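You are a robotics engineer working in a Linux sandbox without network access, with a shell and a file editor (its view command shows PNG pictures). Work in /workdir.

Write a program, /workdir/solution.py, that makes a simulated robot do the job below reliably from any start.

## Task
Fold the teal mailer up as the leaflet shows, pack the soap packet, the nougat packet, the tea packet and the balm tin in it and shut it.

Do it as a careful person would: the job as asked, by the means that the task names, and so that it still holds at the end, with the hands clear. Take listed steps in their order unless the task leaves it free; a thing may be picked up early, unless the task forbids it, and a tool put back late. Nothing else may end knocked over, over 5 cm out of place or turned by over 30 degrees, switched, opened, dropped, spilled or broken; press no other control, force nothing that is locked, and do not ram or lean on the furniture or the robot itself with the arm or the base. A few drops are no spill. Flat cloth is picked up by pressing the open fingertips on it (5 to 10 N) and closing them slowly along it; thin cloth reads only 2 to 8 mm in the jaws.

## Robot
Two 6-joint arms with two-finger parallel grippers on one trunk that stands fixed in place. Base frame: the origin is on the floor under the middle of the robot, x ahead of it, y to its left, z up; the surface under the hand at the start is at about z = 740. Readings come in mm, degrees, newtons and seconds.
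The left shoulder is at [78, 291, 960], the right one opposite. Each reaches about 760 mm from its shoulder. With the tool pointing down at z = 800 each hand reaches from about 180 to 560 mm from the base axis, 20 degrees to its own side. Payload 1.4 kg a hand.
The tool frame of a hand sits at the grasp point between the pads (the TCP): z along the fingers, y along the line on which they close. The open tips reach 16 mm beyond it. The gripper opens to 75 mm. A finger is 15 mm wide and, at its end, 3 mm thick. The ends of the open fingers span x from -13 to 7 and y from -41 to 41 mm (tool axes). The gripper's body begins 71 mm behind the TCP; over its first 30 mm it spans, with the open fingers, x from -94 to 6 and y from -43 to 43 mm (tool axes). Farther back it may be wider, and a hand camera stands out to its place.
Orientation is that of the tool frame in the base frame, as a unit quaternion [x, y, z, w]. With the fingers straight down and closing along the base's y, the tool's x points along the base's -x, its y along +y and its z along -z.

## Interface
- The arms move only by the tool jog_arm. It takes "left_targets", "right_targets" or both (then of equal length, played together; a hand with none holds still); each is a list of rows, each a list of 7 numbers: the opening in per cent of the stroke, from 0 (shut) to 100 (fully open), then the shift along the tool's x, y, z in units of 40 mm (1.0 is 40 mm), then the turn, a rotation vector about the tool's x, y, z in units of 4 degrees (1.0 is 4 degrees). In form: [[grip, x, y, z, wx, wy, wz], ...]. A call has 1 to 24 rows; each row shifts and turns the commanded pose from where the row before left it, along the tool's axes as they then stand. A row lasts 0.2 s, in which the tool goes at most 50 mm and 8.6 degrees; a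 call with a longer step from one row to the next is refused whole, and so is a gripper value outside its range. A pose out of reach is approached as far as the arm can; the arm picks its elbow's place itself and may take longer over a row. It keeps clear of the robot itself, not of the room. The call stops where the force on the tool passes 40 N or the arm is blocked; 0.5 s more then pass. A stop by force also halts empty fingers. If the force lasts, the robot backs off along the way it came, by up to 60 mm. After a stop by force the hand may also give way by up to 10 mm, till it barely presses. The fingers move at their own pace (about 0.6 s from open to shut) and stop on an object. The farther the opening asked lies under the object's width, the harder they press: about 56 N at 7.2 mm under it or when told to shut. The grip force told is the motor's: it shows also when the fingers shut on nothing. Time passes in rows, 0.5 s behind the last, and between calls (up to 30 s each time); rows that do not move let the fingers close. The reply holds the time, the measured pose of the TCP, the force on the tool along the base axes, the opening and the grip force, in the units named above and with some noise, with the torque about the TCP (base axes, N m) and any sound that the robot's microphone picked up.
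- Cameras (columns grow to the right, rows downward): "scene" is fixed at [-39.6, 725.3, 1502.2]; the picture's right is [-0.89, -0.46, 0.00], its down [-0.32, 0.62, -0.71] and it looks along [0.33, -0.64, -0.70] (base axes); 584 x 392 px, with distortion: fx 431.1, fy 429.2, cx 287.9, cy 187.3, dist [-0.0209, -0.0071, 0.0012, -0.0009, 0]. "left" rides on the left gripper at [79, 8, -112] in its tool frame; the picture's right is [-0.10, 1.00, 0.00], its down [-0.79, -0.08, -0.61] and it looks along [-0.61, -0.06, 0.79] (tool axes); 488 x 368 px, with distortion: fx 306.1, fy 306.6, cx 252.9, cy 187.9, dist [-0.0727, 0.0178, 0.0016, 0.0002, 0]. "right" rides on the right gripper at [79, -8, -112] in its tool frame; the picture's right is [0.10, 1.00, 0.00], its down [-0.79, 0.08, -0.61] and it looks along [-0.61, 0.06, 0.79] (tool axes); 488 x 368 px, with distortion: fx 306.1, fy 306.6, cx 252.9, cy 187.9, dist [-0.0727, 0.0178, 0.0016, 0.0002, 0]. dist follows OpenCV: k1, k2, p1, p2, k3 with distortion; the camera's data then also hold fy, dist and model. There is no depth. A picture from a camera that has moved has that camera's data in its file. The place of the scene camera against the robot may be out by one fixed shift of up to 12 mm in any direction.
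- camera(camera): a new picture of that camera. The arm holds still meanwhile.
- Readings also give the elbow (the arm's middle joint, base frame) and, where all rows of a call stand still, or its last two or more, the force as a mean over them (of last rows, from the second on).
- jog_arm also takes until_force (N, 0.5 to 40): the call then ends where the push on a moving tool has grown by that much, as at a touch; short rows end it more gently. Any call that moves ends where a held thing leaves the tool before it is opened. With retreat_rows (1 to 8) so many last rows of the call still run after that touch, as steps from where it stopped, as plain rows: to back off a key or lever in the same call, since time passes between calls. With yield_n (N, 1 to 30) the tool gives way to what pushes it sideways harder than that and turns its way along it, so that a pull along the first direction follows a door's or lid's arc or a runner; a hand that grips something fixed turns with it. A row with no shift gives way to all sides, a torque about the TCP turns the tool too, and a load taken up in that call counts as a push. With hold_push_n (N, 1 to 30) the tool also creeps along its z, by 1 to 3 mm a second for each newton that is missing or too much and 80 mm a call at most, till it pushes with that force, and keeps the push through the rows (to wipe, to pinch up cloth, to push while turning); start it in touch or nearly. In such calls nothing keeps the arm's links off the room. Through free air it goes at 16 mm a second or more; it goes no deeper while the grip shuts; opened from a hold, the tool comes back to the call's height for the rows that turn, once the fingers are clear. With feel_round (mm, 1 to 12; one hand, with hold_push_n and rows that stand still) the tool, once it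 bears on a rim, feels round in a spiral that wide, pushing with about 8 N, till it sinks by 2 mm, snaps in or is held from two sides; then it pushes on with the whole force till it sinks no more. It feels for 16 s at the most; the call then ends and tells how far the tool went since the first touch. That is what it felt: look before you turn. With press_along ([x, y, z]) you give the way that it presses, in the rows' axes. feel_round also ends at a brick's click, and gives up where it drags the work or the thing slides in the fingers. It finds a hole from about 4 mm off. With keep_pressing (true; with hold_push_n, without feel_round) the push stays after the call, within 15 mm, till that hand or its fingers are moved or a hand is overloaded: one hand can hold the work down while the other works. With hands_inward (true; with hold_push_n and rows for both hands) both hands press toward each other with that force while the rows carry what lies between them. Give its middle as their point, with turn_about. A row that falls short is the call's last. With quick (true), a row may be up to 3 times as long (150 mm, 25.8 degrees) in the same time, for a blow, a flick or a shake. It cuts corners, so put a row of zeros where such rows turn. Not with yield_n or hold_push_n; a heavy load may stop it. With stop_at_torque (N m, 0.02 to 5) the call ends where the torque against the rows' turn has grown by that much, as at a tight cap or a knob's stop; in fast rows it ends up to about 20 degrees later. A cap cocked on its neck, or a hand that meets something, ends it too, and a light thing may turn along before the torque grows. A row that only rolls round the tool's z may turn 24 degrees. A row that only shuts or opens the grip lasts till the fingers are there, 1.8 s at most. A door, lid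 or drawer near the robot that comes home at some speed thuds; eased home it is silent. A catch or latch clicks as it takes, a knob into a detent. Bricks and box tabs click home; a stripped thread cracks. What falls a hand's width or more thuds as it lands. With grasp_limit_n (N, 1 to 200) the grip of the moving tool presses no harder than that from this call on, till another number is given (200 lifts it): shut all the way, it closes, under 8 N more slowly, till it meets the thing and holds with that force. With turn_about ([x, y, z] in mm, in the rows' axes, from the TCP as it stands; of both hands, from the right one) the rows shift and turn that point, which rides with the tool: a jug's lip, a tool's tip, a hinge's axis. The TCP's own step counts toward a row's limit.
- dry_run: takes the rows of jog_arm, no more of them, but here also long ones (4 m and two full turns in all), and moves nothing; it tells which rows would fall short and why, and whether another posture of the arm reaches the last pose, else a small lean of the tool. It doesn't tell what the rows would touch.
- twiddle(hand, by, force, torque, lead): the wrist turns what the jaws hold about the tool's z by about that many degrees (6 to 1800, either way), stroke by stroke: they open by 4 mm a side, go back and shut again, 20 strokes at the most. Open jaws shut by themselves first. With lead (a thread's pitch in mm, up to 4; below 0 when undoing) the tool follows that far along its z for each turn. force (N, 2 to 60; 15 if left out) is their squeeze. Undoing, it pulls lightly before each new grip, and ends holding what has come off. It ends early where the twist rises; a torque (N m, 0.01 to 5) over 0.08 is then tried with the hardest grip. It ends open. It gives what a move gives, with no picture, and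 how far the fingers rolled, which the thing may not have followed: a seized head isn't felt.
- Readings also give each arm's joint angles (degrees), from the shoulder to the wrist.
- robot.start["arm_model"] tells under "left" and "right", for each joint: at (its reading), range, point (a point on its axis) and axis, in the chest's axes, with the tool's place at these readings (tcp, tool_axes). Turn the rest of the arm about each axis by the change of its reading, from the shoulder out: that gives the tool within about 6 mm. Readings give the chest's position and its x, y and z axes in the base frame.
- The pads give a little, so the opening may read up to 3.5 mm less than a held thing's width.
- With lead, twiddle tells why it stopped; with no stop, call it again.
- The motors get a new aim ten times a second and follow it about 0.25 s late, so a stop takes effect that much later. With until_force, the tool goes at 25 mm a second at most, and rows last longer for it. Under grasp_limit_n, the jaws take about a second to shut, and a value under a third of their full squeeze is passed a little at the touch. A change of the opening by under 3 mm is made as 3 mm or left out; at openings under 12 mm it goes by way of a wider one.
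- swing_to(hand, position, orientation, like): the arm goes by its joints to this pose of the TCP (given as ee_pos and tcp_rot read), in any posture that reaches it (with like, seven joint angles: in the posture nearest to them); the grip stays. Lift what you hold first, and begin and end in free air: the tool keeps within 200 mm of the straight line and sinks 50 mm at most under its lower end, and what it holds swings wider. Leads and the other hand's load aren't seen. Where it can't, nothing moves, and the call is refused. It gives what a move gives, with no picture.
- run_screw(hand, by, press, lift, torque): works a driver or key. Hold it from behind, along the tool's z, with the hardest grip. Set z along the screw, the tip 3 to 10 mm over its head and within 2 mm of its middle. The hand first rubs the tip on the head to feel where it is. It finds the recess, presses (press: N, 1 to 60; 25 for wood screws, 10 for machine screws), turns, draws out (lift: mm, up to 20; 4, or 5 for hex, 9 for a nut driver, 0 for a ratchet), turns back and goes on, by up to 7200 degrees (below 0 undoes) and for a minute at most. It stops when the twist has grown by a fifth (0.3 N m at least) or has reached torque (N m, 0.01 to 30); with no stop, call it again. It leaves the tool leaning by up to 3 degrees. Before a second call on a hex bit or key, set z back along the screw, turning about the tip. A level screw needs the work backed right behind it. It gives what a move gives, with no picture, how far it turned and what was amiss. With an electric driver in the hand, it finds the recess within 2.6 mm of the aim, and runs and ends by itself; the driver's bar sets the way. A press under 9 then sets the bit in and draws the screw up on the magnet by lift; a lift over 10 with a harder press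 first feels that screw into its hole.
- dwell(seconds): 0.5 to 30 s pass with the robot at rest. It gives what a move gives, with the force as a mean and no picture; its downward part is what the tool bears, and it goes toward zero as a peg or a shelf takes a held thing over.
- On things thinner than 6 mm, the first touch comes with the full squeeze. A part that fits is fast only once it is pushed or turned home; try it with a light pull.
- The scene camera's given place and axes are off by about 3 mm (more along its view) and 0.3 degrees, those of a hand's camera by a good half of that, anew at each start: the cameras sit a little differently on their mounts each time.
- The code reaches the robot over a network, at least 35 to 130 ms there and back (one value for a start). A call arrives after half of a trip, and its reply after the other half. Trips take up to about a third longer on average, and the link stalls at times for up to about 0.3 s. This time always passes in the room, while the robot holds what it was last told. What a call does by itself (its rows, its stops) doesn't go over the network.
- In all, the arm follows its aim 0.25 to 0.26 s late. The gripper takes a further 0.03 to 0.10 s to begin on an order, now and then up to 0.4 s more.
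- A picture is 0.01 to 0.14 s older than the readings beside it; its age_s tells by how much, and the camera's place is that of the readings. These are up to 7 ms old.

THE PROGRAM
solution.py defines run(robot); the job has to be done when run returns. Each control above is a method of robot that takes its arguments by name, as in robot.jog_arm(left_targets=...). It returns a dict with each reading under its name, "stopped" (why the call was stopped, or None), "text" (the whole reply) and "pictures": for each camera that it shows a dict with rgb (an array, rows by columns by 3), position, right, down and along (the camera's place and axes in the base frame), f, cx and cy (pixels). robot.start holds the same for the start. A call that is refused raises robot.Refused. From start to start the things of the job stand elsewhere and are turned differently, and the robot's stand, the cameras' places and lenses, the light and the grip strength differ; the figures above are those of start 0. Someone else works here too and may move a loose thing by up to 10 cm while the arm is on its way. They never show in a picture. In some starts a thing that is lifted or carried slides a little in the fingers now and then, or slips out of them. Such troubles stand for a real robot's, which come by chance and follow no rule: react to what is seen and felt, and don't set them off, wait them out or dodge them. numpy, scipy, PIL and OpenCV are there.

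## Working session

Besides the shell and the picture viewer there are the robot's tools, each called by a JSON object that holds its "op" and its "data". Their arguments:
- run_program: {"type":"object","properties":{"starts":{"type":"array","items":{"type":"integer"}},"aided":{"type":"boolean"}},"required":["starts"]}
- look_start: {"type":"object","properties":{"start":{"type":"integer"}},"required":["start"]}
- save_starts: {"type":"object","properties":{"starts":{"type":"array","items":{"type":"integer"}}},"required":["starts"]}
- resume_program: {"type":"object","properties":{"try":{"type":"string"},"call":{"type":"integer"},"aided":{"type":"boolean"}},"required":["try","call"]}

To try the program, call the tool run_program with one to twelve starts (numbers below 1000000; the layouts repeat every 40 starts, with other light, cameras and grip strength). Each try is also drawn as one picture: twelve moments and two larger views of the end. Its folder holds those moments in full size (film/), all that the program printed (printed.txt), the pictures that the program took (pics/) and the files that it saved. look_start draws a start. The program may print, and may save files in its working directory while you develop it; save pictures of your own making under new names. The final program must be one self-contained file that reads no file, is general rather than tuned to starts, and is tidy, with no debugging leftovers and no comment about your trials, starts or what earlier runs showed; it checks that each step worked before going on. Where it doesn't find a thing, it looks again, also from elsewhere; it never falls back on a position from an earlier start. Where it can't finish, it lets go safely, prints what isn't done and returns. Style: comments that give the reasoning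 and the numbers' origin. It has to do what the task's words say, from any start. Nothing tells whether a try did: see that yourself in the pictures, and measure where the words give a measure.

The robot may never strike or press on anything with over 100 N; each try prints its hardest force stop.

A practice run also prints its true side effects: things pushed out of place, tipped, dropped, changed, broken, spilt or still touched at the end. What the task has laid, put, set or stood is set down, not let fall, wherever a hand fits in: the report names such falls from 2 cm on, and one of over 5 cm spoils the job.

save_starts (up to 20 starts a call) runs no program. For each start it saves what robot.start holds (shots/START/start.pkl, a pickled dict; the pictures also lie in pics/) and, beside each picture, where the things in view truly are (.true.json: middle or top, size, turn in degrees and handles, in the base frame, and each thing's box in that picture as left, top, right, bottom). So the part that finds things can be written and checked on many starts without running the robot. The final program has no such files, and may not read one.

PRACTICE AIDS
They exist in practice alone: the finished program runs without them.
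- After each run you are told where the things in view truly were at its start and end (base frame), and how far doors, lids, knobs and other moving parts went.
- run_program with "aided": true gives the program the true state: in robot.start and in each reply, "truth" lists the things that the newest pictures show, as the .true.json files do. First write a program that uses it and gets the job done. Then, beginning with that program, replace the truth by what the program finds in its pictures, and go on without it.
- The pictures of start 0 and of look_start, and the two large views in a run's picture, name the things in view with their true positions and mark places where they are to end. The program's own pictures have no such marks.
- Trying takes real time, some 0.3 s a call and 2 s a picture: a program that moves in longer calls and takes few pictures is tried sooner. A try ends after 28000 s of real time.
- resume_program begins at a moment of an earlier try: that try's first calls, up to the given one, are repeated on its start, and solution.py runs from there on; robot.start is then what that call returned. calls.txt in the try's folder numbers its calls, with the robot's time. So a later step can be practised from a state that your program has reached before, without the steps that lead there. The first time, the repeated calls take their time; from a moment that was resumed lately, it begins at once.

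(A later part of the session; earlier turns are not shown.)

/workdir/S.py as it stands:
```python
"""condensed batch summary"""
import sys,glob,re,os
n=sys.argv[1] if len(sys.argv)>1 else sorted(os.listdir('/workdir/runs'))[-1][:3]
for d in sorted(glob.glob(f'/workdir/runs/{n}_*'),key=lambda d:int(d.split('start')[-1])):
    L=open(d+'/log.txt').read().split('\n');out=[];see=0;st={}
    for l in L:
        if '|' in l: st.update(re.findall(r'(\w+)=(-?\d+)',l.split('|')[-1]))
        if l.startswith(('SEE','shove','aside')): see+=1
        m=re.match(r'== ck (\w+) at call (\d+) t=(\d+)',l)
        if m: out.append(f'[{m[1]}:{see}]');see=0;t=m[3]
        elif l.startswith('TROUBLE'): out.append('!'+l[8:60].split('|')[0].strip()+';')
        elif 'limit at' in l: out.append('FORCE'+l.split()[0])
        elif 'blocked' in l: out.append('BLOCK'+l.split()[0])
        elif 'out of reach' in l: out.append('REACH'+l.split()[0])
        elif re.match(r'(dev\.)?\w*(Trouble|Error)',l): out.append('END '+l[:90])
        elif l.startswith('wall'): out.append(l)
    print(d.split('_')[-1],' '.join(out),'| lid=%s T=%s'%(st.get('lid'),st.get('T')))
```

```bash
cd /workdir && cat src/ea_table.py src/h_lid.py
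```

```text
# ------------------------------------------------- the table and the things

def cell_of(points):
    index = np.round((np.asarray(points, float)[..., :2] - GROUND[0, 0, :2]) / CELL).astype(int)
    return tuple(np.moveaxis(np.clip(index, 0, np.array(GROUND.shape[:2]) - 1), -1, 0))


def largest_part(mask):
    count, labels, stats, _ = cv2.connectedComponentsWithStats(mask.astype(np.uint8))
    return labels == 1 + np.argmax(stats[1:, cv2.CC_STAT_AREA]) if count > 1 else np.zeros(mask.shape, bool)


def convex(mask):
    filled = np.zeros(mask.shape, np.uint8)
    if mask.any():
        cv2.fillConvexPoly(filled, cv2.convexHull(cv2.findNonZero(mask.astype(np.uint8))), 1)
    return filled > 0


def best_rectangle(votes, middle):
    """The rectangle of the map round `middle` that gathers the most votes."""
    def mask(x):
        corners = np.array([(-x[0], -x[2]), (x[1], -x[2]), (x[1], x[3]), (-x[0], x[3])]) @ rz(x[4])[:2, :2].T + middle[:2]
        cells = np.round((corners - GROUND[0, 0, :2]) / CELL).astype(np.int32)
        return cv2.fillConvexPoly(np.zeros(votes.shape, np.uint8), cells[:, ::-1].copy(), 1) > 0

    x = np.array([80.0, 80, 400, 400, 0])
    for _ in range(4):
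        for i, values in enumerate([np.arange(40, 500, 4)] * 2 + [np.arange(300, 900, 6)] * 2 + [np.arange(-12, 12, 0.5)]):
            x[i] = max(values, key=lambda v: votes[mask(np.r_[x[:i], v, x[i + 1:]])].sum())
    return mask(x)


WHITE = np.array([-0.22, 0.32])     # the tint of paper and of white print


class Table:
    """Where the table's top is free to work on, and the colour of its wood in each hand's camera."""

    def __init__(self, views, middle):
        beside = (np.linalg.norm(GROUND - middle, axis=-1) < 380) & (GROUND[..., 0] > middle[0] - 80)
        self.chroma = {hand: np.median(np.concatenate(
            [v.sample(v.chroma, v.project(GROUND))[beside & (v.from_above(v.warm) > 0.99)]
             for v in views if v.name == hand]), 0) for hand in HANDS}
        seen = sum(v.from_above(np.ones(v.clear.shape)) for v in views)

        def mostly(test, share):
            return sum(v.from_above(test(v)) for v in views) > np.maximum(0.5, share * seen)

        wood = mostly(lambda v: (np.linalg.norm(self.tint(v), axis=-1) < 0.12) & (v.bright > 40), 0.4)
        paper = mostly(lambda v: (np.linalg.norm(self.tint(v) - WHITE, axis=-1) < 0.15) & (v.bright > 130), 0.3)
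        unknown = mostly(lambda v: v.teal, 0) | (seen < 0.5)
        self.top = best_rectangle(np.where(wood, 1.0, np.where(unknown, -0.05, -0.6)), middle)
        paper &= self.top & ~wood & (GROUND[..., 0] > middle[0]) & (np.abs(GROUND[..., 1] - middle[1]) < 450)
        paper = cv2.morphologyEx(paper.astype(np.uint8), cv2.MORPH_OPEN, np.ones((2, 2)))
        self.leaflet = convex(largest_part(cv2.dilate(paper, np.ones((9, 9)))) & (paper > 0))
        self.to_edge = CELL * cv2.distanceTransform(np.pad(self.top, 1).astype(np.uint8), cv2.DIST_L2, 5)[1:-1, 1:-1]
        self.to_leaflet = CELL * cv2.distanceTransform((~self.leaflet).astype(np.uint8), cv2.DIST_L2, 5)
        # The robot's shadow may hide the near edge, so things are sought a little beyond the top.
        self.about = (cv2.dilate(self.top.astype(np.uint8), np.ones((21, 5))) > 0) & ~self.leaflet
        self.near = GROUND[..., 0][self.top].min()
        self.far = GROUND[..., 0][self.leaflet].min(initial=GROUND[..., 0][self.top].max())

    def tint(self, view):
        """Colours as they differ from the wood's, which takes out a camera's cast."""
        return view.chroma - self.chroma[view.name]


class Thing:
    """One of the things to pack: an upright prism of one colour with print on it."""

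    def __init__(self, name, size, tint, round_=False):
        self.name, self.size, self.tint, self.round = name, size, np.array(tint), round_
        half = np.array(size[:2]) / 2
        angles = np.arange(0, 360, 22.5)
        outline = half * (np.c_[cosd(angles), sind(angles)] if round_ else [(1, 1), (-1, 1), (-1, -1), (1, -1)])
        self.corners = np.array([(x, y, z) for x, y in outline for z in (0, size[2])])
        self.place = None

    def turned_like(self, other):
        """Of the poses that look alike, the one nearest to another."""
        off = wrap(yaw_of(other) - yaw_of(self.place))
        return self.place @ pose(rot=rz(off if self.round else 180 * round(off / 180)))

    def distance(self, points):
        """How far points lie outside it, seen from above."""
        local = np.abs(apply(inv(self.place), points)[..., :2]) - np.array(self.size[:2]) / 2
        return np.linalg.norm(np.maximum(local, 0), axis=-1)

    def colour(self, table, view):
        """Pixels that are at least half way from the wood's colour to its own."""
        tint, way = table.tint(view), unit(self.tint)
        along, across = tint @ way, np.abs(tint @ (way[1], -way[0]))
        return (along > 0.5 * np.linalg.norm(self.tint)) & (across < 0.03 + 0.35 * along) & (view.bright > 25)

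    def silhouette(self, table, view, near):
        """The hull of its colour about a place; print and glare inside it don't matter."""
        ring = [near + 62 * np.array([cosd(a), sind(a), 0]) + UP * z for a in range(0, 360, 30) for z in (0, 25)]
        own = self.colour(table, view) & (view.cover([np.array(ring)]) & view.clear > 0)
        own = cv2.morphologyEx(own.astype(np.uint8), cv2.MORPH_OPEN, np.ones((2, 2)), anchor=(0, 0))
        own = np.roll(own, (1, 1), (0, 1))
        return convex(largest_part(cv2.dilate(own, np.ones((15, 15)))) & (own > 0))

    def spot(self, table, views, within):
        """The cell of the table's map, among those `within`, where most of its colour is seen."""
        votes = sum(v.from_above(self.colour(table, v), self.size[2] / 2) for v in views).astype(np.float32)
        # Only a patch of about its size counts, not a wide area such as the floor beyond the edge.
        patches = cv2.GaussianBlur(votes, (0, 0), 4) - 2.5 * cv2.GaussianBlur(votes, (0, 0), 16)
        _, most, _, (column, row) = cv2.minMaxLoc(patches * within)
        return GROUND[row, column] if most > 0.05 else None

    def fit(self, table, views, guess, floor=0.0):
        """Its pose near a guess, or None if the pictures don't show it there."""
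        def solids_of(x):
            return [apply(shifted(flat_pose(*x), UP * floor), self.corners)]

        votes = [self.silhouette(table, v, guess) * 2.0 - 1 for v in views]
        fit = Silhouette(views, votes, solids_of)
        steps = (1, 1, 0 if self.round else 1.5)
        starts = [fit.climb((*guess[:2], yaw), steps, (8, 4)) for yaw in ((0,) if self.round else (0, 45, 90, 135))]
        x, _ = fit.climb(max(starts, key=lambda s: s[1])[0], steps, (2, 1, 0.4))
        agreement, pixels = fit.agreement(x)
        self.quality = agreement, pixels
        return flat_pose(*x) if agreement > 0.5 and pixels > 250 else None


def things_to_pack():
    """Sizes in mm, and tints: olive, yellow, red and purple."""
    return [Thing("soap packet", (58, 40, 22), (-0.31, -0.2)), Thing("nougat packet", (72, 30, 20), (-0.04, -0.55)),
            Thing("tea packet", (60, 44, 22), (0.58, 0.12)), Thing("balm tin", (45, 45, 22), (0.12, 0.68), True)]
class Closer(Builder):
    """The steps on the lid, once the tray stands."""

    @staticmethod
    def lid_pose(lid, tuck=0.0, panel="tuck"):
        return panel_poses({"back": 89.0, "lid": lid, "tuck": tuck})[panel]

    def hold_front(self, hand):
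        """Hold the tray by its front wall, where neither the packed things nor the lid are in the way."""
        rig, rot = self.rig, hand_down(180, 40, 180)
        self.stand_by(hand, rot, 36)
        grasp = self.own(hand, (42, -57, 39), rot)
        rig.move(hand, shifted(grasp, self.way(hand, (30, 0, 55))), pace=30)
        rig.move(hand, grasp, pace=10)
        rig.grip(hand, 0)
        rig.play({hand: [grasp] * 4}, pushes={hand: [(0, 0, -f) for f in (4, 8, 12)]})
        note('front', rig.gap(hand), self.tip(hand))

    def let_go(self, hand):
        rig = self.rig
        rig.play({hand: [rig.aim[hand]] * 2})
        rig.grip(hand, 36)
        rig.move(hand, *(shifted(rig.aim[hand], self.way(hand, by)) for by in ((25, 0, 50), (170, -20, 110))), pace=25)

    def bend(self, hand, panel, point, rot, stages, lid=0.0, hold=0.5):
        """Take a flap of the lid by its faces and turn it about its crease through (lid, flap) angles.
        A push would only lean the lid over; a grip that turns puts next to no force on it."""
        rig, back = self.rig, pose((0, 0, -65))

        def place(lean, angle):
            return panel_poses({"back": 89.0, "lid": lid + lean, panel: angle})[panel]

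        upright = place(-lid, 0)
        grasp = inv(upright) @ inv(self.box) @ self.own(hand, apply(upright, (*point, CARD / 2)), rot)
        first, peak, rest = ([self.box @ place(*key) @ grasp for key in np.linspace(a, b, 12)]
                             for a, b in zip(stages[:1] + stages, stages))
        rig.travel({hand: first[0] @ back}, {hand: 70})
        rig.move(hand, first[0], pace=12)
        rig.grip(hand, 0)
        note('gripped', rig.gap(hand))
        rig.move(hand, *peak, spin=4.5)
        rig.robot.dwell(seconds=hold)
        note('bent', self.tip(hand), apply(inv(self.box) @ peak[-1], (0, 0, TIP)))
        rig.move(hand, *rest)
        rig.grip(hand, 24)
        rig.move(hand, rest[-1] @ back, pace=20)
        note('off')

    def wing(self, hand):
        """Folded nearly flat between the jaws, a wing springs back to just over a right angle."""
        rig, rot = self.rig, hand_down(180, 70, 180)

        def go(keys, pace):
            rows, gaps = [], []
            for a, b in zip(keys, keys[1:]):
                count = int(np.ceil(np.abs(np.subtract(b, a)).max() / pace))
                for x, near, far in np.linspace(a, b, count + 1)[1:]:
                    rows.append(self.own(hand, (x, (near + far) / 2, 112), rot))
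                    gaps.append(far - near)
            rig.play({hand: rows + rows[-1:] * 2}, {hand: gaps})
            note('   ', np.round(keys[-1]), self.tip(hand), rig.gap(hand))

        self.stand_by(hand, hand_down(180, 48, 180), 70)
        self.bend(hand, hand + " wing", (87.2 + 29, 114.6 + 60), hand_down(180, 48, 180), [(0, 0), (0, 110), (0, 58)])
        rig.move(hand, self.own(hand, (165, 45, 135), hand_down(180, 60, 180)), self.own(hand, (140, 56, 112), rot),
                 pace=25, opening=58)
        go([(140, 27, 85), (76, 27, 85)], 6)
        go([(76, 27, 85), (70, 28, 63), (38, 28, 61)], 5)
        go([(38, 28, 61), (38, 45, 58), (38, 55, 55)], 3)
        rig.robot.dwell(seconds=6)
        note('flat',rig.gap(hand),rig.reading[hand+'_grasp_force'])
        go([(38, 53, 56), (38, 42, 58), (42, 39, 59), (68, 39, 59), (85, 31, 63), (125, 31, 63)], 6)
        rig.move(hand, self.own(hand, (170, 20, 150), hand_down(180, 55, 180)), pace=25)
        note('off')

    def tuck(self, hand):
        self.bend(hand, "tuck", (48, 224.3 + 22), hand_down(180, 70, 180), [(0, 12), (-9, 94), (0, 56)], hold=20)

    def astride(self, hand, lid, tuck, gap=None, pitch=None):
        """The pose with one fingertip on the lid and one on the tuck, and the opening for it.
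        The farther out the tuck is pushed, the less the lid gives way; but that finger
        has to stay above the front wall."""
        upper = apply(self.lid_pose(lid, panel="lid"), (-15, 224.3 - 22, -2))
        reach = min(41.0, 109.7 * cosd(lid) - 7)
        span = upper - apply(self.lid_pose(lid, tuck), (-15, 224.3 + reach, -1))
        gap = np.linalg.norm(span) if gap is None else gap
        pitch = np.degrees(np.arctan2(span[2], span[1])) if pitch is None else pitch
        return self.own(hand, upper, rx(pitch) @ hand_down(180, 38, 180), -gap / 2), gap

    def hold_rim(self, hand):
        """Press on a side wall's top from outside, where the lid and its wing can pass the finger."""
        rig, rot = self.rig, rolled_hand(42)
        spot = self.own(hand, (91, -8, 63), rot)
        self.stand_by(hand, rot, 0)
        rig.move(hand, self.own(hand, (115, -10, 95), rot), shifted(spot, UP * 10), pace=25)
        rig.settle(hand, shifted(spot, UP * 10), most=8)
        self.press(hand, shifted(rig.aim[hand], UP * -10), 28)
        note('rim', self.tip(hand), rig.force(hand))

    def shut(self, hand):
        rig = self.rig
        self.hold_rim(other(hand))

        def go(*keys):
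            rig.track(hand, [self.astride(hand, *key) for key in keys])

        behind = shifted(self.astride(hand, 0, 0, 0, 15)[0], self.way(hand, (0, 28, 0)))
        self.stand_by(hand, rx(15) @ hand_down(180, 38, 180), 0)
        rig.move(hand, shifted(behind, self.way(hand, (150, -30, 0))), shifted(behind, self.way(hand, (120, 0, 0))), behind, pace=25)
        go((0, 0, 0, 15), (15, 0, 0, 10), (30, 0, 0, 0), (40, 0, 0, -10), (48, 0, 0, -10),
           (48, 60), (48, 72), (48, 84), (48, 95), (49, 105), (50, 115), (56, 115), (62, 114), (68, 112), (73, 110),
           (78, 106))
        self.lift_off(other(hand))
        rows = [self.astride(hand, lid, 0, 45, 6)[0] for lid in np.r_[78:92:2, 91, 91]]
        rig.play({hand: rows}, {hand: 45}, {hand: [(*self.way(hand, (0, -1, -force)), 22 * rig.arms[hand].side)
                                                   for force in (3, 4, 5, 6, 8, 10)]})
        note('pressed', rig.force(hand), self.tip(hand, 22 * rig.arms[hand].side))
        self.rise(hand)
        note('done')
```

```bash
cd /workdir && cat src/i_things.py; python S.py 094
```

```text
# ------------------------------------------------------- handling the things

# Poses from which each hand sees the middle of the table and its own side.
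SURVEY = [(340, 300, 1040, -120, 12), (400, 300, 1000, -40, 25), (340, 420, 1040, 80, 12), (340, 300, 1000, 120, 12)]
# Where each thing goes (box frame, long side along x): x, y when lowered, y when let go, the thing's
# tilt, and the hand's heading and pitch. Either tilt or pitch keeps the wrist's motor, which sticks
# out by 90 mm, off the standing lid. The front row leaves 17 mm for the tuck.
SLOTS = {"nougat packet": (36, 27, 35, 28, 0, 18), "soap packet": (-36, 22, 30, 0, 90, 46),
         "balm tin": (-40, -17, -15, 0, 90, 28), "tea packet": (36, -12, -10, 0, 90, 28)}
ASIDE = 440.0       # the hands sweep the table to 370 mm on either side of the mailer
SQUEEZE = 7.0       # newtons: ten times what the light packets need, and too little to dent them


def grasp_pose(heading, pitch, roll=0.0, opening=0.0):
    """The tool's pose in a thing's frame, with the pads' ends at its middle and no tip on the table."""
    rot = rz(heading) @ rx(roll) @ hand_down(0, pitch, 0)
    return pose(UP * (13 + opening / 2 * abs(sind(roll))) - rot @ (0, 0, TIP - 7), rot)


class Packer(Closer):
    """Finds the things, clears them off the work place and packs them."""

    def __init__(self, rig):
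        super().__init__(rig)
        self.things = things_to_pack()
        self.table = None

    def look_round(self):
        """Pictures of the whole table from above, the middle and both sides."""
        rig, views = self.rig, []
        sides = {h: rig.arms[h].side for h in HANDS}
        for x, y, z, heading, lean in SURVEY:
            rig.travel({h: pose((x, y * s, z), hand_down(heading * s, lean)) for h, s in sides.items()},
                       {h: STROKE for h in HANDS})
            views += [rig.look(h) for h in HANDS]
        self.park(*HANDS)
        return views

    def spot_things(self, views, things):
        for thing in things:
            spot = thing.spot(self.table, views, self.table.about)
            thing.place = None if spot is None else pose(spot)
            note('spot', thing.name, None if spot is None else spot[:2])

    def is_free(self, hand, poses):
        """Whether the hand can take these poses, clear of the leaflet and with its camera ahead of the plate."""
        return (all(self.table.to_leaflet[cell_of(apply(p, HULL))].min() > 12 for p in poses)
                and all(apply(p, CAMERA)[0] > PLATE_FRONT + 10 for p in poses)
                and self.rig.ease(hand, poses) > 3)

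    @staticmethod
    def hand_for(thing):
        return LEFT if thing.place[1, 3] > 0 else RIGHT

    def refind(self, thing, hand):
        """Update a thing's pose from the hand's present view of where it was last seen."""
        view = self.rig.look(hand)
        ALL.append((thing.name, view))
        near = np.linalg.norm(GROUND - thing.place[:3, 3], axis=-1) < 150
        spot = thing.spot(self.table, [view], near & self.table.about)
        place = None if spot is None else thing.fit(self.table, [view], spot)
        if place is not None:
            thing.place = place
        note('  see', thing.name, *miss(self, thing, place))
        return place is not None

    def sight(self, thing):
        """Take a close look at a thing, after a new search of the table if it isn't where it was."""
        rig = self.rig
        for attempt in range(3):
            if attempt or thing.place is None:
                self.spot_things(self.look_round(), [thing])
            if thing.place is None:
                continue
            hand, target = self.hand_for(thing), thing.place[:3, 3]
            out = bearing(target - rig.arms[hand].points[0])
            poses = (pose(target + UP * 140 - rot @ (0, 0, back), rot) for rot, back in (
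                (hand_down(out + aside, lean, out), back) for back in (0, 60, 120)
                for lean in (0, 20, 40, -20, -35) for aside in (0, 60, -60, 100, -100)))
            above = next((p for p in poses if self.is_free(hand, [p])), None)
            if above is not None:
                rig.travel({hand: above}, {hand: STROKE})
                if self.refind(thing, hand):
                    return
        raise Trouble(f"the {thing.name} isn't to be seen")

    def can_grasp(self, hand, place, grasp):
        return self.is_free(hand, [shifted(place @ grasp, UP * up) for up in (75, 40, 0)])

    def pick(self, thing, hand, grasp, width, opening):
        """Look once more from right above, since things may be moved, then grip and lift."""
        rig = self.rig
        for _ in range(3):
            before = thing.place
            rig.travel({hand: shifted(before @ grasp, UP * 75)}, {hand: STROKE})
            if not self.refind(thing, hand):
                raise Trouble(f"the {thing.name} has gone")
            thing.place = thing.turned_like(before)
            distance, angle = apart(before, thing.place)
            if distance < 15 and angle < 15:
                break
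        target = thing.place @ grasp
        rig.move(hand, shifted(target, UP * 26), pace=20, opening=opening)
        rig.settle(hand, shifted(target, UP * 26), most=15)
        rig.move(hand, shifted(rig.aim[hand], UP * -26), pace=8)
        rig.settle(hand, target, most=10)
        rig.play({hand: [rig.aim[hand]] * 8}, {hand: 0}, grasp_limit_n=SQUEEZE)
        held = inv(thing.place) @ rig.where(hand)
        note('  grip', width, rig.gap(hand), rig.reading[hand + '_grasp_force'], (held[:3, 3] - grasp[:3, 3]))
        if not -6 < rig.gap(hand) - width < 14:
            raise Trouble(f"the jaws missed the {thing.name}")
        rig.carrying = True
        self.lift(hand, shifted(rig.aim[hand], UP * 40), width=width)
        # Across the jaws the thing has been drawn to their middle.
        return held @ pose((0, (inv(held) @ (0, 0, 13, 1))[1], 0))

    def lift(self, hand, *waypoints, width, pace=15.0):
        if not self.rig.move(hand, *waypoints, pace=pace) or self.rig.gap(hand) < width - 6:
            raise Trouble("a thing slipped from the jaws")

    def release(self, hand, opening, up):
        rig = self.rig
        rig.carrying = False
        rig.play({hand: [rig.aim[hand]] * 4}, {hand: min(opening, STROKE)})
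        rig.move(hand, shifted(rig.aim[hand], UP * 25), pace=10)
        rig.move(hand, shifted(rig.aim[hand], UP * (up - 25)), pace=25, grasp_limit_n=200)

    def packing_grasp(self, thing, hand, place):
        """The grasp that its slot calls for, and the thing's pose for which it is in reach, if any."""
        heading, pitch = SLOTS[thing.name][4:]
        grasp = grasp_pose(heading or 90 - 90 * self.rig.arms[hand].side, pitch)
        out = bearing(place[:3, 3] - self.rig.arms[hand].points[0])
        places = [place @ pose(rot=rz(a)) for a in range(0, 360, 20 if thing.round else 180)]
        places.sort(key=lambda p: abs(wrap(yaw_of(p @ grasp) + 180 - out)))
        return grasp, next((p for p in places if self.can_grasp(hand, p, grasp)), None)

    def depot(self, thing, hand):
        """A free place beside the work, where the thing lies ready for its packing grasp."""
        side, (heading, pitch) = self.rig.arms[hand].side, SLOTS[thing.name][4:]
        others = [t.place[:3, 3] for t in self.things if t is not thing and t.place is not None]
        spots = np.array([(x, y * side, TABLE) for x in range(240, 600, 15) for y in range(380, 560, 15)])
        spots = spots[self.table.to_edge[cell_of(spots)] > 55]
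        spots = [s for s in spots if all(np.linalg.norm(s - o) > 105 for o in others)]
        for spot in sorted(spots, key=lambda s: abs(s[0] - 380) + 4 * abs(abs(s[1]) - 470) + 400 * (abs(s[1]) < ASIDE)):
            out = bearing(spot - self.rig.arms[hand].points[0])
            place = pose(spot, rz(out - heading))
            if all(self.can_grasp(hand, place, grasp_pose(heading + off, pitch)) for off in (-20, 20)):
                return place
        raise Trouble(f"there is no room for the {thing.name}")

    def set_aside(self, thing):
        rig, hand = self.rig, self.hand_for(thing)
        depot = self.depot(thing, hand)
        others = [t for t in self.things if t is not thing and t.place is not None]
        if thing.round:
            thing.place = pose(thing.place[:3, 3])
        # Out at the rim of the reach the hand has to lean, or to come in askew and let the jaws turn the thing.
        headings = range(0, 360, 30) if thing.round else range(0, 360, 90 if thing.size[0] < 62 else 180)
        options = product(headings, (0,) if thing.round else (0, 15, -15, 30, -30, 42, -42), (15, 30, 42, 0, -20, 50),
                          (0, 10, -10, 20, -20))
        for heading, skew, pitch, roll in sorted(options, key=lambda o: (
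                12 * (o[0] % 180 == 90 and not thing.round) + abs(o[1]) + 0.3 * abs(o[2] - 15) + 2 * abs(o[3]))):
            width = thing.size[0 if heading % 180 else 1]
            opening = min(STROKE, width / cosd(skew) + 30)
            grasp = grasp_pose(heading + skew, pitch, roll, opening)
            tips = apply(thing.place @ grasp, [(0, s * (opening / 2 + 5), TIP) for s in (-1, 1)])
            if any(t.distance(tips).min() < 8 for t in others) or not self.can_grasp(hand, thing.place, grasp):
                continue
            goals = [depot @ pose(rot=rz(a)) for a in range(0, 360, 30 if thing.round else 180)]
            goals = [g @ pose(rot=rz(-skew)) for g in goals]
            goals.sort(key=lambda g: abs(wrap(yaw_of(g @ grasp) - yaw_of(thing.place @ grasp))))
            goal = next((g for g in goals if self.can_grasp(hand, g, grasp)), None)
            if goal is not None:
                break
        else:
            raise Trouble(f"the {thing.name} is out of reach")
        note('aside', thing.name, heading, skew, pitch, roll, 'to', depot[:2, 3])
        held = self.pick(thing, hand, grasp, width, opening)
        rig.travel({hand: shifted(goal @ held, UP * 40)})
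        thing.place = depot
        self.lift(hand, shifted(goal @ held, UP * 12), goal @ held, width=width, pace=8)
        rig.settle(hand, goal @ held, most=10)
        self.release(hand, width + 25, 75)

    def is_aside(self, thing):
        return (abs(thing.place[1, 3]) > ASIDE - 15
                and self.packing_grasp(thing, self.hand_for(thing), thing.place)[1] is not None)

    def clear_table(self):
        views = self.look_round()
        self.table = Table(views, apply(self.box, (0, 55, 0)))
        keep('survey', dict(V=[slim(v) for v in views], B=self.box))
        self.spot_things(views, self.things)
        for thing in sorted(self.things, key=lambda t: 0 if t.place is None else -abs(t.place[1, 3])):
            def cleared():
                self.sight(thing)
                return self.is_aside(thing)

            self.persist(f"the {thing.name} is still in the way", lambda: self.set_aside(thing), cleared)
            self.park(self.hand_for(thing))

    def persist(self, complaint, step, done, look=lambda: None, tries=5):
        """Repeat a step until a check shows that it has worked."""
        for _ in range(tries):
            try:
                if done():
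                    return
                step()
            except Trouble as trouble:
                note('TROUBLE', trouble)
                self.withdraw()
            look()
        if not done():
            raise Trouble(complaint)

    def withdraw(self):
        """Let go and get both hands up and out of the way."""
        rig = self.rig
        rig.carrying = False
        for hand in HANDS:
            if rig.reading[hand + "_grasp_force"] > 2:
                rig.play({hand: [rig.aim[hand]] * 4}, {hand: min(rig.gap(hand) + 20, STROKE)}, grasp_limit_n=200)
            for by in (UP * 90, rig.aim[hand][:3, 2] * -90, (40, 0, 80)):
                with suppress(Trouble):
                    if rig.aim[hand][2, 3] > 900 or rig.move(hand, shifted(rig.aim[hand], by), pace=20):
                        break
        for hand in HANDS * 2:
            with suppress(Trouble):
                self.park(hand)

    def pack(self, thing):
        rig = self.rig
        self.sight(thing)
        hand = self.hand_for(thing)
        grasp, place = self.packing_grasp(thing, hand, thing.place)
        if place is None:
            return self.set_aside(thing)
        thing.place = place
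        x, lowered, last, tilt, heading, _ = SLOTS[thing.name]
        width = thing.size[0 if heading else 1]
        self.stow(other(hand))
        held = self.pick(thing, hand, grasp, width, min(STROKE, width + 30))

        def over(y, z, aside=0):
            return self.box @ pose((x - aside * rig.arms[hand].side, y, CARD + z + width / 2 * sind(tilt)), rx(tilt)) @ held

        # It stays low, where a slip does no harm, until it has to rise over the wall; up there
        # the hand keeps to the front, away from the lid.
        beside, front = 165 + x * rig.arms[hand].side, lowered - 22
        rig.travel({hand: over(front - 15, 40, beside + 15)})
        thing.place = self.box @ pose((x, last, 0))
        self.lift(hand, over(front, 80, beside), over(front, 80), over(lowered, 66), over(lowered, 45), width=width, pace=20)
        rig.settle(hand, over(lowered, 45), most=12)
        self.lift(hand, shifted(rig.aim[hand], UP * -43), width=width, pace=8)
        rig.move(hand, shifted(rig.aim[hand], self.way(hand, (0, last - lowered, 0))), pace=4)
        rig.settle(hand, over(last, 0), most=8)
        note('  laid', (rig.where(hand)[:3, 3] - over(last, 0)[:3, 3]).round(1), rig.gap(hand))
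        rig.carrying = False
        rig.play({hand: [rig.aim[hand]] * 4}, {hand: width + 7})
        rig.move(hand, shifted(rig.aim[hand], UP * 30), pace=8)
        rig.move(hand, over(lowered, 66), over(front - 10, 95), over(front - 30, 120, beside), pace=25, grasp_limit_n=200)

    def look_inside(self):
        """Which things lie in the tray."""
        rig = self.rig
        self.stow(RIGHT)
        rig.travel({LEFT: gaze(apply(self.box, (-50, -50, 200)), apply(self.box, (0, 0, 25)))}, {LEFT: STROKE})
        view = rig.look(LEFT)
        ALL.append(('inside', view))
        floor = np.array([(x, y, 25) for x in (-88, 88) for y in (-52, 52)])
        inside = view.cover([apply(self.box, floor)]) & view.clear > 0
        counts = {t.name: int((t.colour(self.table, view) & inside).sum()) for t in self.things}
        note('inside', counts)
        return {name for name, count in counts.items() if count > 150}
start0 [1:0] [2:3] [3:3] [4:0] FORCE#232 FORCE#235 FORCE#253 !the left arm can't reach where it has to go; !the left arm can't reach where it has to go; !the left arm can't reach where it has to go; !the left arm can't reach where it has to go; !the left arm can't reach where it has to go; END dev.Trouble: the front flap won't lift off the table wall 431 | lid=None T=None
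start1 [1:0] [2:2] [3:2] [4:0] [5:4] [6:1] [7:3] [8:2] [9:2] END dev.Trouble: the side walls won't lock wall 1557 | lid=-1 T=11
start2 [1:0] [2:3] [3:3] [4:0] END dev.Trouble: the front flap won't lift off the table wall 426 | lid=None T=None
start3 [1:0] REACH#69 !the left arm can't reach where it has to go; [2:4] FORCE#189 [3:11] [4:0] [5:4] [6:1] [7:3] [8:2] [9:2] END dev.Trouble: the side walls won't lock wall 1740 | lid=0 T=11
start4 [1:0] [2:4] [3:3] [4:0] [5:4] [6:1] [7:3] [8:3] END dev.Trouble: the left outer won't stay folded wall 920 | lid=-0 T=11
start5 [1:0] [2:3] [3:3] [4:0] !the left arm can't reach where it has to go; !the left arm can't reach where it has to go; FORCE#266 [5:6] [6:1] [7:3] [8:2] [9:2] [10:2] [11:4] [12:2] [13:2] wall 1807 | lid=90 T=90
start6 [1:0] [2:4] BLOCK#162 BLOCK#177 BLOCK#191 BLOCK#206 BLOCK#221 BLOCK#235 BLOCK#249 BLOCK#263 BLOCK#277 BLOCK#291 BLOCK#305 BLOCK#319 BLOCK#333 BLOCK#347 BLOCK#361 BLOCK#376 END dev.Trouble: the blank won't be pushed into place wall 527 | lid=None T=None
start10 [1:0] !the jaws missed the nougat packet; REACH#130 !an arm was stopped on its way; REACH#140 !an arm was stopped on its way; REACH#150 !an arm was stopped on its way; REACH#160 !an arm was stopped on its way; REACH#170 !an arm was stopped on its way; END dev.Trouble: the soap packet is still in the way wall 204 | lid=None T=None
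```

```bash
cd /workdir && sed -n '/== ck 4/,$p' runs/094_start0/log.txt | cut -c1-230; echo ------; sed -n '/== ck 4/,$p' runs/094_start2/log.txt | cut -c1-230; echo -----;  sed -n '/== ck 4/,/== ck 5/p' runs/094_start5/log.txt | cut -c1-230
```

```text
== ck 4 at call 224 t=353
  short 7.0 | #226 
  short 1.6 | #227 
prise [-45.  -56.4] (180, 15) caught 69.0 11.1 | #228 
   #229 stopped: stopped in row 17 (left hand): the held thing left the tool; the commanded pose is now the measured one
   #232 stopped: stopped in row 5 (left hand): the force on the tool passed its limit at 40 N (the readings are from after the stop); the commanded pose is now the measured one
  kept 49.8 0.0 | #234 F=16 x=344 y=27
   #235 stopped: stopped in row 4 (left hand): the force on the tool passed its limit at 40 N (the readings are from after the stop); the commanded pose is now the measured one
  off | #238 y=23
SEE [336.  24.] -172.5 err -8 1 -0.7  0.96 | #248 
  short 7.7 | #250 
  short 0.8 | #251 
prise [-45.  -56.4] (180, 15) caught 67.2 10.1 | #252 
   #253 stopped: stopped in row 19 (left hand): the force on the tool passed its limit at 44 N (the readings are from after the stop); the commanded pose is now the measured one
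  kept 49.4 0.0 | #255 F=30 y=21 yaw=-174
TROUBLE the left arm can't reach where it has to go | #255 
SEE [337.  21.] -174.0 err -8 2 -0.3  0.96 | #269 
  short 7.6 | #271 
  short 0.9 | #272 
prise [-45.  -56.4] (180, 15) caught 60.6 3.1 | #273 
TROUBLE the left arm can't reach where it has to go | #273 
SEE [337.  22.] -174.0 err -8 1 -0.3  0.96 | #289 
  short 7.6 | #291 
  short 1.5 | #292 
prise [-45.  -56.4] (180, 15) caught 60.2 2.6 | #293 
  kept 48.4 0.0 | #294 F=87
TROUBLE the left arm can't reach where it has to go | #294 
SEE [337.  18.] -174.0 err -8 1 -0.3  0.95 | #308 F=43 y=17
  short 8.7 | #310 
  short -1.0 | #311 
prise [-45.  -56.4] (180, 15) caught 61.6 4.7 | #312 y=19
TROUBLE the left arm can't reach where it has to go | #312 
SEE [337.  20.] -174.0 err -8 1 -0.5  0.95 | #328 
  short 8.5 | #330 
  short -1.4 | #331 
prise [-45.  -56.4] (180, 15) caught 60.0 5.8 | #332 y=21
TROUBLE the left arm can't reach where it has to go | #332 
SEE [336.  21.] -174.0 err -9 1 -0.5  0.95 | #348 
rise_front(other(hand)))
    ~~~~~~~~~~~~~^^^^^^^^^^^^^^^^^^^^^^^^^^^^^^^^^^^^^^^^^^^^^^^^
  File "/workdir/src/j_job.py", line 89, in prise_up
    self.persist(f"the {name} flap won't lift off the table", attempt, lambda: any(kept), self.see, tries=6)
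    ~~~~~~~~~~~~^^^^^^^^^^^^^^^^^^^^^^^^^^^^^^^^^^^^^^^^^^^^^^^^^^^^^^^^^^^^^^^^^^^^^^^^^^^^^^^^^^^^^^^^^^^^
  File "/workdir/src/i_things.py", line 214, in persist
    raise Trouble(complaint)
dev.Trouble: the front flap won't lift off the table

wall 431
------
== ck 4 at call 221 t=338
  short 3.0 | #223 
  short -1.0 | #224 
prise [-45.  -56.4] (0, 0) caught 68.5 9.6 | #225 y=-99
   #226 stopped: stopped in row 19 (right hand): the held thing left the tool; the commanded pose is now the measured one
  kept 48.4 0.0 | #229 F=22 y=-94
  off | #231 y=-92
SEE [385. -82.] -7.2 err 0 10 1.5  0.95 | #241 
  short 2.8 | #243 
  short 0.3 | #244 
prise [-70.  -56.4] (0, 0) caught 62.6 11.0 | #245 y=-94
   #246 stopped: stopped in row 19 (right hand): the held thing left the tool; the commanded pose is now the measured one
  kept 48.7 0.0 | #249 F=36 y=-96
  off | #251 
SEE [385. -85.] -6.1 err 1 10 1.7  0.94 | #261 
  short 3.3 | #263 
  short -0.0 | #264 
prise [-45.  -56.4] (0, 0) caught 60.5 2.8 | #265 y=-99
  kept 48.4 0.1 | #266 F=88
  off | #268 F=45
SEE [385. -90.] -5.8 err 1 9 2.1  0.95 | #278 
  short 2.5 | #280 
  short 1.3 | #281 
prise [-45.  -56.4] (0, 0) caught 59.8 1.6 | #282 y=-101
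  kept 48.4 0.0 | #283 F=84
  off | #285 F=45
SEE [385. -91.] -5.6 err 1 9 2.1  0.94 | #295 
  short 1.7 | #297 
prise [-45.  -56.4] (0, 0) caught 59.8 0.0 | #298 y=-103
  kept 49.0 0.0 | #299 F=83
  off | #301 F=45
SEE [386. -94.] -5.6 err 2 8 1.8  0.95 | #311 
  short 1.8 | #313 
prise [-45.  -56.4] (0, 0) caught 61.1 5.8 | #314 y=-106
  kept 48.7 0.1 | #315 F=84
  off | #317 F=46
SEE [385. -98.] -5.6 err 1 8 1.4  0.95 | #327 
rise_front(other(hand)))
    ~~~~~~~~~~~~~^^^^^^^^^^^^^^^^^^^^^^^^^^^^^^^^^^^^^^^^^^^^^^^^
  File "/workdir/src/j_job.py", line 89, in prise_up
    self.persist(f"the {name} flap won't lift off the table", attempt, lambda: any(kept), self.see, tries=6)
    ~~~~~~~~~~~~^^^^^^^^^^^^^^^^^^^^^^^^^^^^^^^^^^^^^^^^^^^^^^^^^^^^^^^^^^^^^^^^^^^^^^^^^^^^^^^^^^^^^^^^^^^^
  File "/workdir/src/i_things.py", line 214, in persist
    raise Trouble(complaint)
dev.Trouble: the front flap won't lift off the table

wall 426
-----
== ck 4 at call 223 t=352
  short 2.3 | #225 
  short 1.0 | #226 
prise [ 70.  -56.4] (180, 0) caught 66.8 14.2 | #227 y=42
TROUBLE the left arm can't reach where it has to go | #227 
SEE [413.  50.] -177.9 err -12 9 1.2  0.97 | #243 
  short 1.0 | #245 
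prise [ 70.  -56.4] (180, 0) caught 63.6 14.3 | #246 
TROUBLE the left arm can't reach where it has to go | #246 
SEE [413.  51.] -177.9 err -11 10 1.2  0.97 | #262 
  short 1.2 | #264 
prise [ 70.  -56.4] (180, 0) caught 63.8 13.6 | #265 y=44
   #266 stopped: stopped in row 19 (left hand): the force on the tool passed its limit at 47 N (the readings are from after the stop); the commanded pose is now the measured one
  kept 50.6 0.1 | #268 F=18 y=40
  off | #270 x=429 y=33 yaw=179
SEE [419.  43.] -179.6 err -11 9 1.0  0.96 | #280 
  short 4.1 | #282 
  short -0.5 | #283 
prise [ 45.  -56.4] (180, 15) caught 63.6 11.6 | #284 y=36
  kept 51.4 8.2 | #285 F=67
  off | #287 F=32 y=26
SEE [418.  35.] -179.6 err -11 8 1.0  0.96 | #297 
  short 1.9 | #299 
prise [  0.  224.3] (-180, 0) caught 63.0 13.5 | #300 y=24
  kept 48.1 13.9 | #301 T=48 y=30
  off | #303 T=22
SEE [418.  39.] -179.6 err -11 8 1.4  0.96 | #313 
back 23 0 | #313 
under [ 26.  262.5   2. ] | #317 F=26
off | #331 B=80
SEE [418.  39.] -180.0 err -11 9 0.8 B~76 T~32 rw~8 0.95 | #341 
== ck 5 at call 341 t=548
```

```bash
cd /workdir && sed -n '/== ck 6/,$p' runs/094_start1/log.txt | cut -c1-200 | head -150
```

```text
== ck 6 at call 320 t=504
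  short 4.7 | #322 
  short 1.7 | #323 
prise [-163.    3.] (90, 25) caught 67.5 11.3 | #324 y=3
  kept 55.7 9.4 | #325 li=51
  off | #327 li=22 x=439 y=0
SEE [450.  -3.] -90.0 err 11 -3 0.0  0.94 | #337 
  short 3.6 | #339 
  short 2.4 | #340 
  short -0.4 | #341 
prise [163.   3.] (90, 25) caught 71.5 13.9 | #342 
  kept 55.2 11.9 | #343 ri=53
  off | #345 ri=23 y=4
SEE [450.   1.] -90.6 err 12 -2 -0.4  0.94 | #355 
pin [31.5 18.6 -3.4] [ 0.3 -0.1 23.7] | #358 B=81
under [ -17.6 -103.8   11.7] | #361 
held | #380 F=142 lfe=-16 rfe=-16
off | #384 F=84 lfe=-6 rfe=-6
SEE [449.   1.] -90.8 err 10 -2 -0.8  0.92 | #394 
== ck 7 at call 394 t=616
pin [ 8.4 -5.3 -2.5] [ 0.6 -0.1 26. ] | #397 B=78
held | #412 B=75 lbe=126
off | #414 lbe=72
held | #428 F=77 lfe=134
off | #430 lfe=78
SEE [449.   1.] -90.8 err 9 -3 -0.6 lfe~78 0.91 | #443 
pin [-9.9 -5.8 -4.1] [ 0.4  0.6 26.4] | #446 
held | #461 B=73 rbe=131
off | #463 rbe=75
held | #477 rfe=139
off | #479 rfe=81
SEE [448.   1.] -90.8 err 8 -2 -0.6 rfe~78 rbe~85 0.92 | #492 
== ck 8 at call 492 t=750
pin [-9.7 -6.  -4.7] [-0.7  1.1 26.2] | #496 lid=-1
    [234.  14.   0.  54.] [234. -11.  14.] 0.0 | #498 
    [206.   5.   0.  54.] [206.  -8.   7.] 0.0 | #499 
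    [ 82.9 102.4   0.   54. ] [ 85. -10. 100.] 0.0 | #501 rfe=88 rbe=87 ro=83 rt=8 ri=38
    [190.  70.   0.  54.] [189. -10.  69.] 0.0 | #502 rfe=81 rbe=75 ro=39 rt=1 ri=25
SEE [448.   1.] -90.8 err 8 -2 -0.6 rbe~91 ro~39 0.89 | #515 
pin [12.1 -3.9  4.1] [-0.3 -1.  18.3] | #519 
    [234.  14.   0.  54.] [-233.  -12.   13.] 0.0 | #521 
    [206.   5.   0.  54.] [-206.   -9.    5.] 0.0 | #522 
    [ 82.9 102.4   0.   54. ] [-87. -10. 101.] 0.0 | #524 lfe=86 lbe=86 lo=79 lt=8 li=36
    [190.  70.   0.  54.] [-190.  -11.   69.] 0.0 | #525 lfe=78 lbe=72 lo=37 lt=1 li=23
SEE [449.  -1.] -90.5 err 9 -4 -0.2 rbe~91 lo~38 0.87 | #538 
== ck 9 at call 538 t=832
pin [12.7 -4.   3.6] [-0.9 -0.2 20.7] | #541 
rails [-88.4   2.3  55.5] | #544 F=82 lo=16 li=21
square [-90.8   0.8  48.5] [-0.9  1.5 14.5] | #545 F=86 B=87 lbe=70 rbe=80 lt=-1 li=19 ro=34
    [200.  45.  27.  54.] [200.  -8.  47.] 27.0 | #549 
    [112.  55.  27.  54.] [117. -11.  48.] 26.9 | #550 rfe=90 rbe=90 ro=90
top | #556 rbe=92 rt=10
    [101.  40.  27.   0.] [121.   2.  71.] 26.5 | #557 rfe=95 lbe=72 rbe=95 rt=12 x=441
    [101.  28.  27.   0.] [121.   2.  70.] 26.2 | #558 
    [101.  17.  27.   0.] [121.   1.  66.] 26.0 | #559 lfe=79
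pinched 0 0.0 [93.6 30.7 68.9] | #560 lfe=76 rfe=90 lbe=78 rbe=90 rt=4 ri=27 x=456 y=7 yaw=-82
    [101.5  30.   13.    0. ] [106.  30.  70.] 12.7 | #561 rt=8
again 0.0 | #562 rt=3
light 0.0 | #563 
slid [94.8 31.2 67.5] 0.0 | #564 rt=5
    [101.5  30.   13.    0. ] [105.  33.  70.] 12.7 | #566 lbe=80 x=458
again 0.0 | #567 rt=3
light 0.0 | #568 
slid [102.5  22.3  48.4] 0.0 | #569 rt=10
    [101.5  30.   13.    0. ] [114.  22.  50.] 12.7 | #571 lfe=80 lbe=83 y=10
again 0.0 | #572 rt=7 ri=28
light 0.0 | #573 
slid [111.6  12.   34.4] 0.0 | #574 rt=11
off | #577 lfe=96 lbe=96 lo=19 ro=87 rt=6 ri=25 x=449 y=19 yaw=-86
seat [72.8 -0.5 62.2] | #580 rfe=87 lbe=98 rbe=87 ro=67 rt=22 ri=98 x=453 yaw=-84
SEE [461.  18.] -84.8 err 9 -5 0.0 rfe~90 lo~18 lt~1 li~21 rt~-3 ri~71 0.91 | #595 lfe=78 rfe=82 lo=21 rt=8 ri=56 y=23
pin [12.3 -4.4  3.7] [-2.  -1.4 17.4] | #598 F=85 B=83 lbe=72 rbe=81 ro=51
rails [-85.5  -4.1  54.3] | #601 lo=18
square [-86.8  -9.8  50.5] [-0.1  1.1 15.1] | #602 F=92 lfe=75 rfe=88 lo=0 ro=49
    [200.  45.  27.  54.] [199.  -9.  47.] 27.0 | #606 
    [112.  55.  27.  54.] [113.  -9.  54.] 27.0 | #607 rbe=88 ro=83 rt=10 ri=64
top | #617 rfe=90 rbe=90 lo=3 ro=90 rt=20 ri=106
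    [101.  40.  27.   0.] [98. -7. 45.] 27.2 | #618 ri=119
    [101.  28.  27.   0.] [98. -6. 32.] 27.2 | #619 ri=130
    [101.  17.  27.   0.] [98. -5. 29.] 27.3 | #620 rt=23
pinched 0 8.1 [93.8 -3.7 26.9] | #621 rt=55 ri=124
    [101.5  30.   13.    0. ] [99. -5. 27.] 13.4 | #622 rt=52 ri=121
again 8.3 | #623 rt=57 x=451 yaw=-86
light 8.3 | #624 lo=5
slid [95.4 -7.  24.4] 8.3 | #625 rt=58
    [101.5  30.   13.    0. ] [100.  -7.  27.] 12.7 | #627 rt=54 ri=120
again 8.4 | #628 rt=57 ri=122
light 8.4 | #629 
slid [95.8 -7.2 24. ] 8.5 | #630 rt=59 ri=120
    [101.5  30.   13.    0. ] [99. -7. 26.] 11.6 | #632 rt=54 y=21
again 8.3 | #633 lfe=77 rt=57 ri=123
light 8.3 | #634 
slid [94.4 -8.2 23.9] 8.3 | #635 rt=58 ri=121
off | #638 rbe=87 lo=0 ro=79 rt=34 ri=74
seat [73.9  2.8 65.5] | #641 ro=53 rt=30 ri=87
SEE [459.  16.] -86.3 err 9 -5 0.8 rfe~90 lt~4 li~13 ro~63 rt~90 ri~90 0.91 | #656 rfe=82 ro=52 ri=73
pin [13.1 -3.4  3.8] [-1.4 -0.3 17.3] | #659 F=85 rbe=81
rails [-85.8  -3.6  54.3] | #662 lo=11
square [-87.2  -9.   50.5] [-0.7  1.5 15.9] | #663 F=92 lfe=75 rfe=88 lo=0 ro=49
    [200.  45.  27.  54.] [200.  -7.  49.] 27.0 | #667 
    [112.  55.  27.  54.] [115.  -9.  51.] 27.0 | #668 rbe=85 ro=72
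top | #677 rbe=88 lo=3 ro=85 rt=35 ri=84
    [101.  40.  27.   0.] [100.  -8.  43.] 27.2 | #678 ro=88 ri=109
    [101.  28.  27.   0.] [ 99. -10.  28.] 27.2 | #679 rt=41 ri=115
    [101.  17.  27.   0.] [99. -9. 19.] 27.2 | #680 rt=43 ri=116
pinched 0 8.3 [94.3 -7.3 18.6] | #681 rfe=90 rbe=90 lo=4 ro=90 rt=56 ri=124
    [101.5  30.   13.    0. ] [ 99. -10.  25.] 13.4 | #682 rt=53 ri=121 x=449 tilt=2
again 8.4 | #683 rt=57 ri=123 y=19
light 9.4 | #684 ri=121
slid [ 96.5 -11.7  16.7] 9.2 | #685 rt=60 ri=120 yaw=-88 tilt=0
    [101.5  30.   13.    0. ] [ 99. -11.  26.] 13.4 | #687 lfe=76 rt=54
again 8.4 | #688 rt=57 ri=122 tilt=2
light 8.4 | #689 
slid [ 96.  -11.3  19.6] 8.5 | #690 rt=59 ri=120 tilt=0
    [101.5  30.   13.    0. ] [100. -10.  26.] 12.7 | #692 rt=55
again 8.4 | #693 rt=57 ri=122
light 8.4 | #694 
slid [ 96.1 -10.4  20.6] 8.5 | #695 rt=59 ri=120
off | #698 rbe=88 lo=1 ro=80 rt=34 ri=78
seat [73.6  2.4 65.2] | #701 rfe=88 ro=54 rt=32 ri=86
SEE [458.  12.] -87.2 err 10 -6 0.6 rfe~90 lt~5 li~10 ro~54 rt~82 ri~79 0.91 | #716 rfe=82 ro=52 ri=73
pin [12.5 -4.9  3.6] [-1.4  0.3 17.3] | #719 F=85 rbe=81
rails [-85.6  -2.9  54.3] | #722 lo=11
square [-87.   -8.2  50.1] [-1.4  0.4 14.9] | #723 F=92 rfe=88 lo=0 ro=49
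    [200.  45.  27.  54.] [200.  -9.  48.] 27.0 | #727 
    [112.  55.  27.  54.] [116. -11.  51.] 27.0 | #728 rbe=84 ro=69
top | #738 rbe=88 lo=3 ro=84 rt=38 ri=87
    [101.  40.  27.   0.] [99. -8. 42.] 27.2 | #739 ro=88 ri=108
    [101.  28.  27.   0.] [98. -9. 29.] 27.2 | #740 rt=41 ri=114
    [101.  17.  27.   0.] [97. -9. 20.] 27.2 | #741 ro=90 rt=43 ri=116
pinched 0 8.3 [93.3 -7.3 18. ] | #742 rfe=90 rbe=90 rt=56 ri=123
    [101.5  30.   13.    0. ] [ 98. -10.  26.] 13.3 | #743 rt=54 ri=120 y=17 tilt=2
again 8.5 | #744 rt=57 ri=122
light 8.5 | #745 
slid [ 95.1 -11.3  17.3] 8.5 | #746 lo=5 rt=59 ri=120 x=447 tilt=0
    [101.5  30.   13.    0. ] [ 99. -11.  26.] 12.7 | #748 rt=55
again 8.5 | #749 rt=58 ri=122 tilt=2
light 8.5 | #750 
slid [ 95.1 -11.9  19. ] 8.5 | #751 rt=59 ri=120 tilt=0
    [101.5  30.   13.    0. ] [99. -9. 27.] 11.3 | #753 rt=55 tilt=2
again 8.4 | #754 rt=57 ri=122
light 8.4 | #755 
slid [ 94.2 -11.9  19.4] 8.3 | #756 rt=59 ri=121 tilt=0
off | #759 rbe=87 lo=0 ro=79 rt=34 ri=74 y=15
seat [74.3  1.9 65.9] | #762 rbe=86 ro=52 rt=32 ri=86
SEE [455.  10.] -89.2 err 10 -5 0.1 rfe~90 lt~7 li~11 ro~62 rt~89 ri~90 0.91 | #777 rfe=82 ri=73
pin [13.1 -5.9  3.7] [ 0.6  0.5 17.9] | #780 F=84 rbe=81
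rails [-86.1  -3.2  54.3] | #783 lo=11
square [-87.2  -8.5  50.1] [-1.2  0.9 14.8] | #784 F=92 lfe=74 rfe=88 lbe=71 lo=0 ro=49
    [200.  45.  27.  54.] [200.  -9.  49.] 27.0 | #788 
```

```bash
cd /workdir && sed -n '/== ck 8/,/== ck 10/p' runs/094_start5/log.txt | cut -c1-200 | head -90
```

```text
== ck 8 at call 531 t=829
pin [ -5.9 -10.2  -4.8] [ 3.9 -2.3 23.9] | #535 
    [234.  14.   0.  54.] [234. -12.  13.] 0.0 | #537 
    [206.   5.   0.  54.] [207.  -8.   7.] 0.0 | #538 
    [ 82.9 102.4   0.   54. ] [ 86. -11. 100.] 0.0 | #540 rfe=88 rbe=87 ro=83 rt=8 ri=36
    [190.  70.   0.  54.] [188. -11.  70.] 0.0 | #541 rfe=81 rbe=76 ro=40 rt=1 ri=23
SEE [442.  12.] -90.8 err -11 10 1.0 ro~38 0.91 | #554 
pin [ 11.8 -10.1   0.5] [ 0.  -0.6 16.5] | #558 
    [234.  14.   0.  54.] [-233.  -12.   13.] 0.0 | #560 
    [206.   5.   0.  54.] [-206.  -10.    5.] 0.0 | #561 
    [ 82.9 102.4   0.   54. ] [-85.  -9. 103.] 0.0 | #563 lfe=87 lbe=85 lo=79 lt=8 li=36
    [190.  70.   0.  54.] [-188.  -12.   69.] 0.0 | #564 lfe=76 lbe=73 lo=37 lt=1 li=22
SEE [443.  11.] -90.6 err -10 9 0.9 lo~35 0.90 | #577 
== ck 9 at call 577 t=914
pin [ 9.8 -8.8  0.5] [ 0.3  0.1 17.2] | #580 
rails [-88.3  -4.6  53.1] | #583 lo=15
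square [-92.2  -3.8  45.6] [ 0.7  2.4 13.1] | #584 F=88 B=83 lfe=74 rfe=82 lbe=68 lt=-0 li=19 ro=36
    [200.  45.  27.  54.] [199. -10.  47.] 27.1 | #588 
    [112.  55.  27.  54.] [116. -11.  51.] 26.9 | #589 rfe=90 rbe=90 ro=90 rt=4
top | #598 rt=73 ri=42
    [101.  40.  27.   0.] [100.  -8.  44.] 27.1 | #599 rt=82 ri=52
    [101.  28.  27.   0.] [100.  -7.  33.] 27.3 | #600 li=17 rt=87 ri=62
    [101.  17.  27.   0.] [100.  -6.  23.] 27.3 | #601 ri=68
pinched 0 8.6 [94.9 -5.4 23. ] | #602 rt=72 ri=108
    [101.5  30.   13.    0. ] [102. -11.  25.] 12.6 | #603 ri=106
again 8.4 | #604 rt=74
light 9.2 | #605 
   #606 heard: click, click
slid [ 97.  -10.7  14.5] 9.7 | #606 lbe=66 rt=80 ri=101
off | #609 
seat [77.6 -2.  57.4] | #612 rt=86 ri=94
SEE [444.  11.] -90.3 err -9 10 0.8 lt~0 li~22 ro~91 rt~90 ri~90 0.94 | #627 
seat [79.3 -2.  57.4] | #630 B=86
ears in [-48.    0.8  34.3] | #635 lfe=131 lbe=144 lo=24
spread [-42.    4.3  36.9] | #636 lfe=149 lbe=164 rt=88
off | #637 lid=-2 ri=92 lw=-2
    [234.  14.   0.  54.] [-233.  -13.   14.] 0.0 | #640 
    [206.   5.   0.  54.] [-207.  -11.    5.] 0.0 | #641 
    [ 82.9 102.4   0.   54. ] [-84. -11. 102.] 0.0 | #643 lo=84 lt=5 li=30
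    [190.  70.   0.  54.] [-188.  -11.   70.] 0.0 | #644 lo=40 lt=1 li=22
    [200.  45.  27.  54.] [-203.  -10.   46.] 27.1 | #646 
    [112.  55.  27.  54.] [-115.  -10.   53.] 27.1 | #647 lfe=89 lbe=96 lo=87
top | #657 lo=90 lt=74 li=39
    [101.  40.  27.   0.] [-98. -11.  41.] 27.1 | #658 lbe=91 lo=89 lt=98 li=42
    [101.  28.  27.   0.] [-98. -11.  30.] 27.1 | #659 li=52
    [101.  17.  27.   0.] [-97. -10.  20.] 27.3 | #660 li=58
pinched 0 8.6 [-90.3  -8.8  22. ] | #661 lt=74 li=106 rt=91 ri=89 y=0
    [101.5  30.   13.    0. ] [-99. -12.  27.] 12.6 | #662 lt=78 li=101
again 8.6 | #663 
light 9.4 | #664 
   #665 heard: click, click
slid [-91.1 -12.4  16.9] 9.4 | #665 lt=80
off | #668 li=99
seat [-79.   -4.6  54.7] | #671 lt=88 li=91
SEE [446.  10.] -91.2 err -8 10 0.6 lo~91 lt~96 li~90 ro~91 rt~99 0.94 | #686 T=15
== ck 10 at call 686 t=1118
```

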